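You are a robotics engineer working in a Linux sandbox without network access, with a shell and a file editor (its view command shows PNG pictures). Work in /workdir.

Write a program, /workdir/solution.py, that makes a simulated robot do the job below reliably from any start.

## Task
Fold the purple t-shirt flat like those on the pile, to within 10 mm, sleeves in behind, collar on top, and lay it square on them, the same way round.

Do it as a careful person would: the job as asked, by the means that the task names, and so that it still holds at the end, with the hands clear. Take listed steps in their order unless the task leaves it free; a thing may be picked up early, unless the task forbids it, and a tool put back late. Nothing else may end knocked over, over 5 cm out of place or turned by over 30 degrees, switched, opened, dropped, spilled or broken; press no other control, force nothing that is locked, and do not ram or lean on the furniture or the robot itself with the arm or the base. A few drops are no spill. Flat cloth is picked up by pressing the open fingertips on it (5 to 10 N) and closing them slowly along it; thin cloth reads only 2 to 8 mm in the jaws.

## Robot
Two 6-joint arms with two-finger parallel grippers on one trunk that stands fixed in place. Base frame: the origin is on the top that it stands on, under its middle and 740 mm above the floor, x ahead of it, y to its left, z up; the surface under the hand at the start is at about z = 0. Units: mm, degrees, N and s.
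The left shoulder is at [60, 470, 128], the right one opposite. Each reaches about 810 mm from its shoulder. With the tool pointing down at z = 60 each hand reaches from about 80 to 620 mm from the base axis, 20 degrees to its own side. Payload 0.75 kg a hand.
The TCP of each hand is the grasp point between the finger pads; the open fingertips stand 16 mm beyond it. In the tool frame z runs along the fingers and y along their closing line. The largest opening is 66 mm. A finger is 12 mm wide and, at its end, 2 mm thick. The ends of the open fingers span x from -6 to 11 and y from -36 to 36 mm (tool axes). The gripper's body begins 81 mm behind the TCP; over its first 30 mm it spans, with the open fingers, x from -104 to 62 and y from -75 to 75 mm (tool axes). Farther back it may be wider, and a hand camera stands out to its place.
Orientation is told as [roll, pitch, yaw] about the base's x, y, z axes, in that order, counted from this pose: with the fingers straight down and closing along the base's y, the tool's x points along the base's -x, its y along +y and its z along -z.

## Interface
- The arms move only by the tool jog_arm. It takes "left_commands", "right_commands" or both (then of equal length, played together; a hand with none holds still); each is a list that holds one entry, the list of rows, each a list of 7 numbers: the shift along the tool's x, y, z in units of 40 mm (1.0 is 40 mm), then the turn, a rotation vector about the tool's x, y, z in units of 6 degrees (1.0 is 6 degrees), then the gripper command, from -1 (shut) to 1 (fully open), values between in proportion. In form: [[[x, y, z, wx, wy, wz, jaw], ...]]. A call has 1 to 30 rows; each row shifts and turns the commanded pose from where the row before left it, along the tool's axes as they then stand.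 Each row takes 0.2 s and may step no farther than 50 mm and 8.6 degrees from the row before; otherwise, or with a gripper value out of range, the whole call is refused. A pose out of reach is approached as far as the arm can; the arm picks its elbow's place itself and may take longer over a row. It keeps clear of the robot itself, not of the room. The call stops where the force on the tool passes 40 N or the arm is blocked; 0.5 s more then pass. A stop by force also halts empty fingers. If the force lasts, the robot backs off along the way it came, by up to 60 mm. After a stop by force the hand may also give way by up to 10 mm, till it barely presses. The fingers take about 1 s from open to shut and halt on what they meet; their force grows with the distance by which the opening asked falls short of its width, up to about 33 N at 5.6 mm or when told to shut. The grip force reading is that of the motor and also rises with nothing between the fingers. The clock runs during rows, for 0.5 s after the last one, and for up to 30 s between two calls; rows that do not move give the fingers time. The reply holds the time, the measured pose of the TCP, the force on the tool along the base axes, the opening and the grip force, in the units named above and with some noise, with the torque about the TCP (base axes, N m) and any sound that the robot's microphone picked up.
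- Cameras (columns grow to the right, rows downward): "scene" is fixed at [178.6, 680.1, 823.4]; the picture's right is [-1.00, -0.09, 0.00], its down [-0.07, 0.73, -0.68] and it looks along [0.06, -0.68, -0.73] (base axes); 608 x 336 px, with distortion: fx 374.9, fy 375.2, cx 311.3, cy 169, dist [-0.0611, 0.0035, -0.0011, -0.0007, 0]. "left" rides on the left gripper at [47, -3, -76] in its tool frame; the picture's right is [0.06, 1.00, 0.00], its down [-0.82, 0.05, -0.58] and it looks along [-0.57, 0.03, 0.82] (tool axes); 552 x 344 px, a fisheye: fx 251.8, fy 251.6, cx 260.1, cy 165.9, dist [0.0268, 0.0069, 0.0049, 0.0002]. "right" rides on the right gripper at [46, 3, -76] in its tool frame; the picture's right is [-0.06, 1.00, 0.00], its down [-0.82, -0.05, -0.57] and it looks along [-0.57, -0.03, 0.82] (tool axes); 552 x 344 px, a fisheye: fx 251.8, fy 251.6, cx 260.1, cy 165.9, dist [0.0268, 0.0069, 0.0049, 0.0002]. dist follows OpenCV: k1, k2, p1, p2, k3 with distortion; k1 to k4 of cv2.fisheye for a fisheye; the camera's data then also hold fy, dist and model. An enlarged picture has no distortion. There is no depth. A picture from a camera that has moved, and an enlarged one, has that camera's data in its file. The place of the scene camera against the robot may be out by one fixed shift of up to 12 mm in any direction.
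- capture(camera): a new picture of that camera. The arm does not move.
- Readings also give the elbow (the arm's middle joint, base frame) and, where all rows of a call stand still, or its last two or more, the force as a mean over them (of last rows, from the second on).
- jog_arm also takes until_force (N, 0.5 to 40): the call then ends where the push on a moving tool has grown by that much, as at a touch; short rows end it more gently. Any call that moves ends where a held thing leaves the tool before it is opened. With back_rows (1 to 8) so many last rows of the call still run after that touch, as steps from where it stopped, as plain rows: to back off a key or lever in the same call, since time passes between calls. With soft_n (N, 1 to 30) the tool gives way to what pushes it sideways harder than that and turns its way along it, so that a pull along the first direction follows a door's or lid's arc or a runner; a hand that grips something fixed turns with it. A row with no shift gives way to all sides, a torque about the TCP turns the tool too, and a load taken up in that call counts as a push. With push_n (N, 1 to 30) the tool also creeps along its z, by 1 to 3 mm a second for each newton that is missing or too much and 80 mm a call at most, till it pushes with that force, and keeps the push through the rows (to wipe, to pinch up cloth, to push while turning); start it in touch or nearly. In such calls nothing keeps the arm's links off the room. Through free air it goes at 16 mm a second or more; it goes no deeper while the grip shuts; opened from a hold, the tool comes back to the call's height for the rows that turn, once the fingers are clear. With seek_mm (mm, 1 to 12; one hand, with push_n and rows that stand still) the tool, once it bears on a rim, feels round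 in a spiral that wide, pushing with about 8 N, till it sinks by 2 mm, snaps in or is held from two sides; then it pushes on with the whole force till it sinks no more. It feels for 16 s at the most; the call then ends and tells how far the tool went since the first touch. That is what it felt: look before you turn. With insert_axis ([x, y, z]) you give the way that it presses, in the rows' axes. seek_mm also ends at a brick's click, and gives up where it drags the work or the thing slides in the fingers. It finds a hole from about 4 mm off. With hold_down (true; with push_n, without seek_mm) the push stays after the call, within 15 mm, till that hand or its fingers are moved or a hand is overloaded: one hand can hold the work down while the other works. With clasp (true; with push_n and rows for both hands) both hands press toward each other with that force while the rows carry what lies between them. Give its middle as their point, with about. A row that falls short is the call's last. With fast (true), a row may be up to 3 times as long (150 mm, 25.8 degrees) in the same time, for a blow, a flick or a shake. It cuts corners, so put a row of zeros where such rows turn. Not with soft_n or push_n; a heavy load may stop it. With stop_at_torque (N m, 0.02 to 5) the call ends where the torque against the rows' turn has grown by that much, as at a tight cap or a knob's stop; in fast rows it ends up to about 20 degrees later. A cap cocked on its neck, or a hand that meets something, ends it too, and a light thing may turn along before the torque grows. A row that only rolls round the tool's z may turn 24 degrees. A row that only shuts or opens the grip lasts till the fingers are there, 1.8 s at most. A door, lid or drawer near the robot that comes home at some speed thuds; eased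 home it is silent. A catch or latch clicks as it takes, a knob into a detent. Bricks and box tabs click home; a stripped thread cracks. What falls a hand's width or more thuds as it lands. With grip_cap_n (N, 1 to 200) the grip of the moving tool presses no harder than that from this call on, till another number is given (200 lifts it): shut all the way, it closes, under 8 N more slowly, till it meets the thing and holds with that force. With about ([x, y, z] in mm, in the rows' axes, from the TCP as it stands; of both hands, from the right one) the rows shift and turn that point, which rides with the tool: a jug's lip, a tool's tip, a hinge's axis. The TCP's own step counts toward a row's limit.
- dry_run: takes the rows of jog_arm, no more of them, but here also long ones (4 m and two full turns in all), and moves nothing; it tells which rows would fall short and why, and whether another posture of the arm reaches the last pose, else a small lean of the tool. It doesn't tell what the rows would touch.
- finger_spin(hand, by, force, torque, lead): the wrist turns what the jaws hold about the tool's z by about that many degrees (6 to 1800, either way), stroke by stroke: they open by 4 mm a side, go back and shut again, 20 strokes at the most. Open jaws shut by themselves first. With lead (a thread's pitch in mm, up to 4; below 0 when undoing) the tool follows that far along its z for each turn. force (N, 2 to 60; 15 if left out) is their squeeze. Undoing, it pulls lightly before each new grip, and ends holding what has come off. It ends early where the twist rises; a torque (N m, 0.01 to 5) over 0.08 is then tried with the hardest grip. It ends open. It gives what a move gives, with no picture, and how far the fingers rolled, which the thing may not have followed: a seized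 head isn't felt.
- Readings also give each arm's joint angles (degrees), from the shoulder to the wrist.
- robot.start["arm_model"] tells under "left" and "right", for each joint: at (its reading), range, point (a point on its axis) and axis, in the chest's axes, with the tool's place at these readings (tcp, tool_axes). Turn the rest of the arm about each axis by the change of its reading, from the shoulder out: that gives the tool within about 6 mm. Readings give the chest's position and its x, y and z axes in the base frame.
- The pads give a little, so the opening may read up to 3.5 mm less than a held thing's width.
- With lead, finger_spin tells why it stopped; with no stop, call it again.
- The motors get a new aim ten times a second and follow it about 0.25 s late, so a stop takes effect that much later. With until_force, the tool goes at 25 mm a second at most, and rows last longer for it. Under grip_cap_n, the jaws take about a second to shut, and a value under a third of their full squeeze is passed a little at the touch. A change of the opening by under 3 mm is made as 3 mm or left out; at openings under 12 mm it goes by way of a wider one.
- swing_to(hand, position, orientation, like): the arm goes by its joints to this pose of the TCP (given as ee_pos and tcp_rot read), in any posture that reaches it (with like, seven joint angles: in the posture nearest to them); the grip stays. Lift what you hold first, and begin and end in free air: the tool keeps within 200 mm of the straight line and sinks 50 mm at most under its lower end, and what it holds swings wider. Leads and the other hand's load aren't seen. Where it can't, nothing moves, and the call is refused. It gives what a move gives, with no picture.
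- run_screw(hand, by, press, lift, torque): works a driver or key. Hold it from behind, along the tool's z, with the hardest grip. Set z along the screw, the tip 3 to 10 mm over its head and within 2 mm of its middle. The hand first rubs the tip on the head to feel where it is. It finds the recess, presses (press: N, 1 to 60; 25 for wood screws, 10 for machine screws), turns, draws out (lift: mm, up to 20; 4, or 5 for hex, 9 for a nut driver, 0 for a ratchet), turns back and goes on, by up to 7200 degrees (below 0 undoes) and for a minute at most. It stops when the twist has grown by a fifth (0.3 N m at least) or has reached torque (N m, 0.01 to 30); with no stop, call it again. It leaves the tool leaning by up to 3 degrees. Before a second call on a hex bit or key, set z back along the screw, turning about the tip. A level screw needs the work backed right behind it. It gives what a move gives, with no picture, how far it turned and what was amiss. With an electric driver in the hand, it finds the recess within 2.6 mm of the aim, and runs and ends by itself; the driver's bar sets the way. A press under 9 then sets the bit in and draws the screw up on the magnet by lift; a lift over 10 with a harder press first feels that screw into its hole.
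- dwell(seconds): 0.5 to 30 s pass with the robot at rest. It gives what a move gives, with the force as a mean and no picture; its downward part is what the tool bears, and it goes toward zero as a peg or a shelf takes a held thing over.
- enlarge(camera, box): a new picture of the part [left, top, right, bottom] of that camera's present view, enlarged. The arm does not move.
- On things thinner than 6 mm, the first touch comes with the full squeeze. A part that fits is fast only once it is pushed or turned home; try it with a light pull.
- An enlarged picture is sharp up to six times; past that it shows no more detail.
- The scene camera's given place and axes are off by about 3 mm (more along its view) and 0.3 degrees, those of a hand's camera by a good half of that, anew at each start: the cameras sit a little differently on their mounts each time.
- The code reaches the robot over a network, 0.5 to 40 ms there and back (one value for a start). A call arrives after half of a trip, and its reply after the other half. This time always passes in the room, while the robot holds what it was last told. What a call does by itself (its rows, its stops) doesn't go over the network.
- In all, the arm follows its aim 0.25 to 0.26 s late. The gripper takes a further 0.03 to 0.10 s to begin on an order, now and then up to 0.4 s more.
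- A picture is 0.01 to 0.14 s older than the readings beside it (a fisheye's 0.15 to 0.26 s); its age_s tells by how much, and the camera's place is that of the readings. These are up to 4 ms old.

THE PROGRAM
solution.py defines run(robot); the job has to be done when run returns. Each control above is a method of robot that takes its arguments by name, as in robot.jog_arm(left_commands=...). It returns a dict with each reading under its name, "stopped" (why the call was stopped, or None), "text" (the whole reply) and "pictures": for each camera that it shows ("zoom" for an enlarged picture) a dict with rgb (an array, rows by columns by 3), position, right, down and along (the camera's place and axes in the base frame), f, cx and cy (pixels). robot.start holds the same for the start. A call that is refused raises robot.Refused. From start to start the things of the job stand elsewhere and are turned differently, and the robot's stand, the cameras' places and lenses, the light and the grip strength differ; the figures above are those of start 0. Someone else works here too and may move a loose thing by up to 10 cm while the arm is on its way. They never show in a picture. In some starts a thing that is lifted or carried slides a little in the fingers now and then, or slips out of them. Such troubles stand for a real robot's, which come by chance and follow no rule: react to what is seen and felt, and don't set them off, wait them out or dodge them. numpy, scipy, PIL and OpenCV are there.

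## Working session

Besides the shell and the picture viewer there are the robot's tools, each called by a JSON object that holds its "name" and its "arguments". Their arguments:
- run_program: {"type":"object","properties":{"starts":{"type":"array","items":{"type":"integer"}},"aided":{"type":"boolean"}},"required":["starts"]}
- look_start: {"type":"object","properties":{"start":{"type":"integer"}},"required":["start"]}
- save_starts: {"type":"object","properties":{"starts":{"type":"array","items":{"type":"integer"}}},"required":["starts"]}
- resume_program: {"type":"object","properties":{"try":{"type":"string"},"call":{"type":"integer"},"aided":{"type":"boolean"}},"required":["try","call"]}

Start 0 reads:
time: 0.0
left_ee_pos: [391.1, 434.1, 233.1]
left_tcp_rot: [0.2, 1.1, 0.0]
left_wrist_force: [0.0, -0.9, -0.4]
left_torque: [0.01, -0.01, 0.01]
left_finger_gap: 66.1
left_finger_force: 0.0
left_joint angles: [6.3, -4.3, 0.0, 94.1, -0.1, 91.3, 6.2]
left_elbow: [96.0, 465.9, 432.0]
right_ee_pos: [394.4, -469.0, 201.8]
right_tcp_rot: [-0.2, 1.2, 0.0]
right_wrist_force: [0.3, -1.4, 0.5]
right_torque: [-0.01, -0.03, 0.01]
right_finger_gap: 66.1
right_finger_force: 0.1
right_joint angles: [0.2, -3.7, 0.0, 99.4, -0.1, 85.6, 0.2]
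right_elbow: [99.9, -469.9, 431.0]
chest position: [0.1, 0.2, 128.1]
chest axes: [[1.0, 0.0, 0.0], [0.0, 1.0, 0.0], [0.0, 0.0, 1.0]]
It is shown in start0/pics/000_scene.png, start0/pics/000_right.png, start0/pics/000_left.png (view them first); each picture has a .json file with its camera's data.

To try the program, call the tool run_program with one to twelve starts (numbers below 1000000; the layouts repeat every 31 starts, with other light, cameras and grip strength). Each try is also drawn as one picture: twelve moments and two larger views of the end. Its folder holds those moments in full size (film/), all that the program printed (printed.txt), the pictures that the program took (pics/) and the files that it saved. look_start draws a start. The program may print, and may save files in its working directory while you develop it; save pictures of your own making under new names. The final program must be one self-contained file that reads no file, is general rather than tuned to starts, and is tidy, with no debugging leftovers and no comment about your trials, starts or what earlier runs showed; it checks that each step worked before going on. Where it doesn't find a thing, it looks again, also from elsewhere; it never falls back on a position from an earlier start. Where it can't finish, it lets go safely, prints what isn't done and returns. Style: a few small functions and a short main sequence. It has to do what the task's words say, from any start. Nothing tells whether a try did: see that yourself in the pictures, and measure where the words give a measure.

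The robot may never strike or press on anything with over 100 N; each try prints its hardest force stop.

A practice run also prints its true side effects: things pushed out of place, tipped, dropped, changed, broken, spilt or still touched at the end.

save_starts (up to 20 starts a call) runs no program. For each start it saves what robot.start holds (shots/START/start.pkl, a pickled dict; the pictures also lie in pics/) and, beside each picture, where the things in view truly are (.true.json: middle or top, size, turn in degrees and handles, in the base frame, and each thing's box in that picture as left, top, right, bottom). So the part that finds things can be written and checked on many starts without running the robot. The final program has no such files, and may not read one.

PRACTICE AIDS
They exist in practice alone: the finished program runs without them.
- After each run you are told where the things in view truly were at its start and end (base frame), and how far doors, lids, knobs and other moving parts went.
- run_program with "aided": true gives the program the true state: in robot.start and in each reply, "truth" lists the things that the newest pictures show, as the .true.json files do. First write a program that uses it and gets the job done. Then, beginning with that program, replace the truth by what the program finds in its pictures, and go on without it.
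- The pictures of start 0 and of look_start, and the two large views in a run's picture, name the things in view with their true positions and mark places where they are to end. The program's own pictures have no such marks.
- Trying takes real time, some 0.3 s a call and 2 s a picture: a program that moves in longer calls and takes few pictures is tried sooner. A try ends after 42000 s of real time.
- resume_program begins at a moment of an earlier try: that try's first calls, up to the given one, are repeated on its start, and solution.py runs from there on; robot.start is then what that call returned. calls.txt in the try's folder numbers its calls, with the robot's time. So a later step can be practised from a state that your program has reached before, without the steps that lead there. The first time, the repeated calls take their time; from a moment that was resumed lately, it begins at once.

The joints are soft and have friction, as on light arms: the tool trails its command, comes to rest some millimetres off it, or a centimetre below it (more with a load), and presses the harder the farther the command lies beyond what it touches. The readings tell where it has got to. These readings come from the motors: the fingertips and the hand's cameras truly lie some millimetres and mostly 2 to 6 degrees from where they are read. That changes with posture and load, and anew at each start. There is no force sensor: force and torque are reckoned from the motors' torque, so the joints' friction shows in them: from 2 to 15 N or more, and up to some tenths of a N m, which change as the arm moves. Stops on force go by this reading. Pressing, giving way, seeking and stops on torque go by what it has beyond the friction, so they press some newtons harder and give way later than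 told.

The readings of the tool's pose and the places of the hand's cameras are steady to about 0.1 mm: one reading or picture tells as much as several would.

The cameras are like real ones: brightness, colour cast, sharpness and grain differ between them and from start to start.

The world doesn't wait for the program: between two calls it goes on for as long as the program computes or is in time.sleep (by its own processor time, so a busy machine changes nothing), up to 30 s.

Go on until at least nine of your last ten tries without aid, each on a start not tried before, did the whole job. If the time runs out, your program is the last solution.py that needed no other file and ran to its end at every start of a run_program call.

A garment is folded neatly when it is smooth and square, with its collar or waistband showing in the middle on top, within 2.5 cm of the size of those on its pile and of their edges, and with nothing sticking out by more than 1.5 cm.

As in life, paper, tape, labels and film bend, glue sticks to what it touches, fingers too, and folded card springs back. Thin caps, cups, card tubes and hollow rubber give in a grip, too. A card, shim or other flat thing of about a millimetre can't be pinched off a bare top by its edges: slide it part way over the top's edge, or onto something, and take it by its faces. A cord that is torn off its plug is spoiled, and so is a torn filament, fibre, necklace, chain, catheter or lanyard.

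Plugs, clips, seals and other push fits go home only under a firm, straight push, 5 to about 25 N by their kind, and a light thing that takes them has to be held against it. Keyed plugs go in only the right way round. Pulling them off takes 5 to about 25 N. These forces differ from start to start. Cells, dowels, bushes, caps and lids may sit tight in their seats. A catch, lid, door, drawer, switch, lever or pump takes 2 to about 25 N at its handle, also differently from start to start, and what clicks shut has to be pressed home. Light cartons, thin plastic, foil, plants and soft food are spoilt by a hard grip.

```bash
cd /workdir; ls -laR . | head -50; cat start0/pics/*.json; nproc; free -g; python -V
```

```text
.:
total 16
drwxr-xr-x  4 agent agent 4096 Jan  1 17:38 .
drwxr-xr-x 22 root  root  4096 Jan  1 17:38 ..
drwxr-xr-x  2 agent agent 4096 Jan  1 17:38 pics
drwxr-xr-x  3 agent agent 4096 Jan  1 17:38 start0

./pics:
total 8
drwxr-xr-x 2 agent agent 4096 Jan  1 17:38 .
drwxr-xr-x 4 agent agent 4096 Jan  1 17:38 ..

./start0:
total 12
drwxr-xr-x 3 agent agent 4096 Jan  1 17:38 .
drwxr-xr-x 4 agent agent 4096 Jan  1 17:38 ..
drwxr-xr-x 2 agent agent 4096 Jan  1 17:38 pics

./start0/pics:
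total 804
drwxr-xr-x 2 agent agent   4096 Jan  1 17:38 .
drwxr-xr-x 3 agent agent   4096 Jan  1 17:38 ..
-rw-r--r-- 1 agent agent    270 Jan  1  1970 000_left.json
-rw-r--r-- 1 agent agent 269613 Jan  1  1970 000_left.png
-rw-r--r-- 1 agent agent    271 Jan  1  1970 000_right.json
-rw-r--r-- 1 agent agent 240789 Jan  1  1970 000_right.png
-rw-r--r-- 1 agent agent    276 Jan  1  1970 000_scene.json
-rw-r--r-- 1 agent agent 290177 Jan  1  1970 000_scene.png
{"position": [346.0, 431.0, 309.8], "right": [-0.0589, 0.9982, 0.0049], "down": [0.8283, 0.0461, 0.5584], "along": [0.5572, 0.0369, -0.8295], "f": 251.8, "cx": 260.1, "cy": 165.9, "fy": 251.6, "dist": [0.0268, 0.0069, 0.0049, 0.0002], "model": "fisheye", "age_s": 0.189}{"position": [349.3, -465.5, 278.5], "right": [0.0601, 0.9982, -0.0043], "down": [0.8297, -0.0475, 0.5563], "along": [0.5551, -0.037, -0.831], "f": 251.8, "cx": 260.1, "cy": 165.9, "fy": 251.6, "dist": [0.0268, 0.0069, 0.0049, 0.0002], "model": "fisheye", "age_s": 0.185}{"position": [178.6, 680.1, 823.4], "right": [-0.9955, -0.0948, 0.0], "down": [-0.0692, 0.7275, -0.6826], "along": [0.0647, -0.6796, -0.7308], "f": 374.9, "cx": 311.3, "cy": 169.0, "fy": 375.2, "dist": [-0.0611, 0.0035, -0.0011, -0.0007, 0], "model": "radial", "age_s": 0.028}2
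               total        used        free      shared  buff/cache   available
Mem:               3           0           3           0           0           3
Swap:              0           0           0
Python 3.13.15
```

View /workdir/start0/pics/000_scene.png

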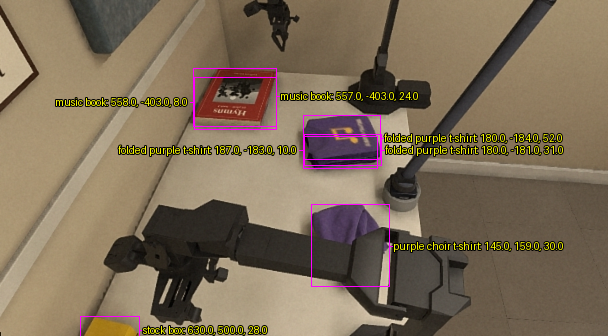

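View /workdir/start0/pics/000_left.png

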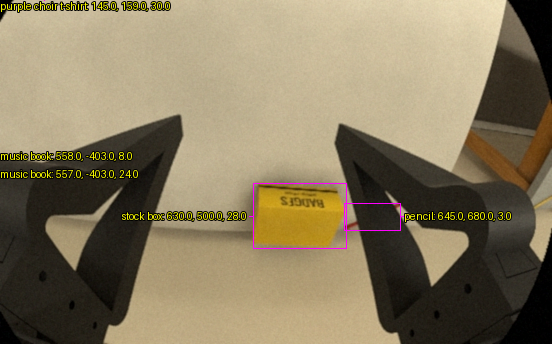

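View /workdir/start0/pics/000_right.png

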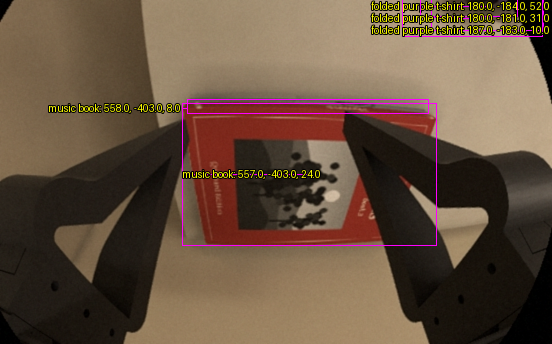

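{"name": "save_starts", "arguments": {"starts": [0,1,2,3,4,5,6,7,8,9,10,11,12,13,14,15]}}

```text
shots/0: start.pkl, pics/000_scene.true.json, pics/000_right.true.json, pics/000_left.true.json
shots/1: start.pkl, pics/000_scene.true.json, pics/000_right.true.json, pics/000_left.true.json
shots/2: start.pkl, pics/000_scene.true.json, pics/000_right.true.json, pics/000_left.true.json
shots/3: start.pkl, pics/000_scene.true.json, pics/000_right.true.json, pics/000_left.true.json
shots/4: start.pkl, pics/000_scene.true.json, pics/000_right.true.json, pics/000_left.true.json
shots/5: start.pkl, pics/000_scene.true.json, pics/000_right.true.json, pics/000_left.true.json
shots/6: start.pkl, pics/000_scene.true.json, pics/000_right.true.json, pics/000_left.true.json
shots/7: start.pkl, pics/000_scene.true.json, pics/000_right.true.json, pics/000_left.true.json
shots/8: start.pkl, pics/000_scene.true.json, pics/000_right.true.json, pics/000_left.true.json
shots/9: start.pkl, pics/000_scene.true.json, pics/000_right.true.json, pics/000_left.true.json
shots/10: start.pkl, pics/000_scene.true.json, pics/000_right.true.json, pics/000_left.true.json
shots/11: start.pkl, pics/000_scene.true.json, pics/000_right.true.json, pics/000_left.true.json
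shots/12: start.pkl, pics/000_scene.true.json, pics/000_right.true.json, pics/000_left.true.json
shots/13: start.pkl, pics/000_scene.true.json, pics/000_right.true.json, pics/000_left.true.json
shots/14: start.pkl, pics/000_scene.true.json, pics/000_right.true.json, pics/000_left.true.json
shots/15: start.pkl, pics/000_scene.true.json, pics/000_right.true.json, pics/000_left.true.json
```

{"name": "look_start", "arguments": {"start": 1}}

```text
time: 0.0
left_ee_pos: [303.3, 330.8, 340.1]
left_tcp_rot: [0.6, 0.9, 0.0]
left_wrist_force: [0.4, -0.3, -0.1]
left_torque: [-0.01, -0.01, 0.0]
left_finger_gap: 66.0
left_finger_force: 0.0
left_joint angles: [29.8, -10.6, 0.0, 79.9, 0.0, 111.8, 29.7]
left_elbow: [62.8, 467.9, 433.9]
right_ee_pos: [394.9, -469.5, 201.8]
right_tcp_rot: [-0.1, 1.1, -0.1]
right_wrist_force: [-0.1, -0.3, 0.3]
right_torque: [-0.04, 0.01, 0.0]
right_finger_gap: 66.0
right_finger_force: 0.1
right_joint angles: [0.1, -3.7, 0.0, 99.3, -0.1, 85.5, 0.2]
right_elbow: [100.0, -469.9, 431.1]
chest position: [-0.0, -0.0, 128.0]
chest axes: [[1.0, 0.0, 0.0], [0.0, 1.0, 0.0], [0.0, 0.0, 1.0]]
pictures: runs/002_start1/pics/000_scene.png, runs/002_start1/pics/000_right.png, runs/002_start1/pics/000_left.png
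```

```bash
cd /workdir; ls -R shots/0 runs; cat shots/0/pics/000_scene.true.json; python -c "
import pickle
d=pickle.load(open('shots/0/start.pkl','rb'))
for k,v in d.items():
    if k=='pictures':
        for c,p in v.items(): print(c,{a:(b.shape if a=='rgb' else b) for a,b in p.items()})
    else: print(k,repr(v))
"; pip list 2>/dev/null
```

```text
runs:
002_start1

runs/002_start1:
pics

runs/002_start1/pics:
000_left.json
000_left.png
000_right.json
000_right.png
000_scene.json
000_scene.png

shots/0:
pics
start.pkl

shots/0/pics:
000_left.json
000_left.png
000_left.true.json
000_right.json
000_right.png
000_right.true.json
000_scene.json
000_scene.png
000_scene.true.json
{"time_s": 0.0, "things": [{"name": "purple choir t-shirt", "centre": [145.0, 159.0, 30.0], "corners": [[143.0, 288.0, 18.0], [36.0, 163.0, 2.0], [106.0, 68.0, 35.0], [238.0, 123.0, 49.0]], "top_z": 78.0, "own_corners": [[108.0, 162.0, 2.0], [103.0, 220.0, 2.0], [94.0, 180.0, 23.0], [178.0, 168.0, 1.0]], "lies_open": 0.21, "neck": [162.0, 229.0, 3.0], "box": [311, 204, 389, 286]}, {"name": "music book", "centre": [557.0, -403.0, 24.0], "size": [228.0, 302.0, 16.0], "yaw": -1.0, "tilt": 0, "foot_top_z": [16.0, 32.0], "box": [193, 68, 276, 126]}, {"name": "music book", "centre": [558.0, -403.0, 8.0], "size": [228.0, 302.0, 16.0], "yaw": -1.0, "tilt": 0, "foot_top_z": [0.0, 16.0], "box": [194, 77, 276, 129]}, {"name": "stock box", "centre": [630.0, 500.0, 28.0], "size": [130.0, 85.0, 55.0], "yaw": -95.0, "tilt": 0, "foot_top_z": [0.0, 55.0], "box": [80, 316, 139, 344]}, {"name": "folded purple t-shirt", "centre": [180.0, -184.0, 52.0], "size": [189.0, 229.0, 21.0], "yaw": -77.0, "tilt": 0, "foot_top_z": [42.0, 62.0], "box": [303, 115, 380, 159]}, {"name": "folded purple t-shirt", "centre": [180.0,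 -181.0, 31.0], "size": [189.0, 229.0, 21.0], "yaw": -76.0, "tilt": 0, "foot_top_z": [18.0, 43.0], "box": [304, 134, 381, 165]}, {"name": "folded purple t-shirt", "centre": [187.0, -183.0, 10.0], "size": [189.0, 229.0, 21.0], "yaw": -78.0, "tilt": 0, "foot_top_z": [-2.0, 22.0], "box": [303, 136, 377, 168]}, {"name": "pencil", "centre": [645.0, 680.0, 3.0], "size": [170.0, 8.0, 7.0], "yaw": -60.0, "tilt": 0, "foot_top_z": [0.0, 7.0]}]}stopped None
text 'time: 0.0\nleft_ee_pos: [391.1, 434.1, 233.1]\nleft_tcp_rot: [0.2, 1.1, 0.0]\nleft_wrist_force: [0.0, -0.9, -0.4]\nleft_torque: [0.01, -0.01, 0.01]\nleft_finger_gap: 66.1\nleft_finger_force: 0.0\nleft_joint angles: [6.3, -4.3, 0.0, 94.1, -0.1, 91.3, 6.2]\nleft_elbow: [96.0, 465.9, 432.0]\nright_ee_pos: [394.4, -469.0, 201.8]\nright_tcp_rot: [-0.2, 1.2, 0.0]\nright_wrist_force: [0.3, -1.4, 0.5]\nright_torque: [-0.01, -0.03, 0.01]\nright_finger_gap: 66.1\nright_finger_force: 0.1\nright_joint angles: [0.2, -3.7, 0.0, 99.4, -0.1, 85.6, 0.2]\nright_elbow: [99.9, -469.9, 431.0]\nchest position: [0.1, 0.2, 128.1]\nchest axes: [[1.0, 0.0, 0.0], [0.0, 1.0, 0.0], [0.0, 0.0, 1.0]]'
time 0.0
left_ee_pos [391.1, 434.1, 233.1]
left_tcp_rot [0.2, 1.1, 0.0]
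left_wrist_force [0.0, -0.9, -0.4]
left_torque [0.01, -0.01, 0.01]
left_finger_gap 66.1
left_finger_force 0.0
left_joint angles [6.3, -4.3, 0.0, 94.1, -0.1, 91.3, 6.2]
left_elbow [96.0, 465.9, 432.0]
right_ee_pos [394.4, -469.0, 201.8]
right_tcp_rot [-0.2, 1.2, 0.0]
right_wrist_force [0.3, -1.4, 0.5]
right_torque [-0.01, -0.03, 0.01]
right_finger_gap 66.1
right_finger_force 0.1
right_joint angles [0.2, -3.7, 0.0, 99.4, -0.1, 85.6, 0.2]
right_elbow [99.9, -469.9, 431.0]
chest position [0.1, 0.2, 128.1]
chest axes [[1.0, 0.0, 0.0], [0.0, 1.0, 0.0], [0.0, 0.0, 1.0]]
scene {'position': array([178.6, 680.1, 823.4]), 'right': array([-0.9955, -0.0948,  0.    ]), 'down': array([-0.0692,  0.7275, -0.6826]), 'along': array([ 0.0647, -0.6796, -0.7308]), 'f': 374.9, 'cx': 311.3, 'cy': 169.0, 'fy': 375.2, 'dist': array([-0.0611,  0.0035, -0.0011, -0.0007,  0.    ]), 'model': 'radial', 'age_s': 0.028, 'rgb': (336, 608, 3)}
right {'position': array([ 349.3, -465.5,  278.5]), 'right': array([ 0.0601,  0.9982, -0.0043]), 'down': array([ 0.8297, -0.0475,  0.5563]), 'along': array([ 0.5551, -0.037 , -0.831 ]), 'f': 251.8, 'cx': 260.1, 'cy': 165.9, 'fy': 251.6, 'dist': array([0.0268, 0.0069, 0.0049, 0.0002]), 'model': 'fisheye', 'age_s': 0.185, 'rgb': (344, 552, 3)}
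left {'position': array([346. , 431. , 309.8]), 'right': array([-0.0589,  0.9982,  0.0049]), 'down': array([0.8283, 0.0461, 0.5584]), 'along': array([ 0.5572,  0.0369, -0.8295]), 'f': 251.8, 'cx': 260.1, 'cy': 165.9, 'fy': 251.6, 'dist': array([0.0268, 0.0069, 0.0049, 0.0002]), 'model': 'fisheye', 'age_s': 0.189, 'rgb': (344, 552, 3)}
arm_model {'left': {'at': [6.25, -4.33, 0.0, 94.1, -0.09, 91.35, 6.17], 'range': [[-175.0, 175.0], [-104.0, 70.0], [0.0, 0.0], [2.0, 178.0], [-175.0, 175.0], [-105.0, 126.0], [-175.0, 175.0]], 'point': [[60.0, 470.0, -48.0], [60.0, 470.0, 0.0], [60.0, 470.0, 0.0], [96.5, 466.0, 303.7], [295.3, 444.2, 304.5], [394.7, 433.3, 304.9], [392.7, 433.7, 200.2]], 'axis': [[0.0, 0.0, -1.0], [0.1089, 0.9941, 0.0], [0.0, 0.0, 0.0], [0.1089, 0.9941, 0.0], [-0.994, 0.1089, -0.0041], [0.1089, 0.9941, 0.0015], [0.0192, -0.0036, 0.9998]], 'slides': [False, False, False, False, False, False, False], 'tcp': [391.0, 434.1, 105.2], 'tool_axes': [[-0.9998, 0.0005, 0.0184], [0.0006, 1.0, 0.0036], [-0.0184, 0.0036, -0.9998]]}, 'right': {'at': [0.24, -3.67, 0.0, 99.36, -0.15, 85.56, 0.21], 'range': [[-175.0, 175.0], [-104.0, 70.0], [0.0, 0.0], [2.0, 178.0], [-175.0, 175.0], [-105.0, 126.0], [-175.0, 175.0]], 'point': [[60.0, -470.0, -48.0], [60.0, -470.0, 0.0], [60.0, -470.0, 0.0], [100.2, -469.8, 303.2], [299.3, -469.0, 283.4], [398.8, -468.6, 273.5], [396.5, -468.8, 168.8]], 'axis': [[0.0, 0.0, 1.0], [-0.0042, 1.0, 0.0], [0.0, 0.0, 0.0], [-0.0042, 1.0, 0.0], [0.9951, 0.0042, -0.0991], [-0.0045, 1.0, -0.0025], [-0.0218, -0.0026, -0.9998]], 'slides': [False, False, False, False, False, False, False], 'tcp': [394.5, -469.1, 73.8], 'tool_axes': [[-0.9998, 0.0001, 0.021], [0.0001, 1.0, -0.0026], [-0.021, -0.0026, -0.9998]]}}
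```

{"name": "save_starts", "arguments": {"starts": [16,17,18,19,20,21,22,23,24,25,26,27,28,29,30]}}

```text
shots/16: start.pkl, pics/000_scene.true.json, pics/000_right.true.json, pics/000_left.true.json
shots/17: start.pkl, pics/000_scene.true.json, pics/000_right.true.json, pics/000_left.true.json
shots/18: start.pkl, pics/000_scene.true.json, pics/000_right.true.json, pics/000_left.true.json
shots/19: start.pkl, pics/000_scene.true.json, pics/000_right.true.json, pics/000_left.true.json
shots/20: start.pkl, pics/000_scene.true.json, pics/000_right.true.json, pics/000_left.true.json
shots/21: start.pkl, pics/000_scene.true.json, pics/000_right.true.json, pics/000_left.true.json
shots/22: start.pkl, pics/000_scene.true.json, pics/000_right.true.json, pics/000_left.true.json
shots/23: start.pkl, pics/000_scene.true.json, pics/000_right.true.json, pics/000_left.true.json
shots/24: start.pkl, pics/000_scene.true.json, pics/000_right.true.json, pics/000_left.true.json
shots/25: start.pkl, pics/000_scene.true.json, pics/000_right.true.json, pics/000_left.true.json
shots/26: start.pkl, pics/000_scene.true.json, pics/000_right.true.json, pics/000_left.true.json
shots/27: start.pkl, pics/000_scene.true.json, pics/000_right.true.json, pics/000_left.true.json
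shots/28: start.pkl, pics/000_scene.true.json, pics/000_right.true.json, pics/000_left.true.json
shots/29: start.pkl, pics/000_scene.true.json, pics/000_right.true.json, pics/000_left.true.json
shots/30: start.pkl, pics/000_scene.true.json, pics/000_right.true.json, pics/000_left.true.json
```

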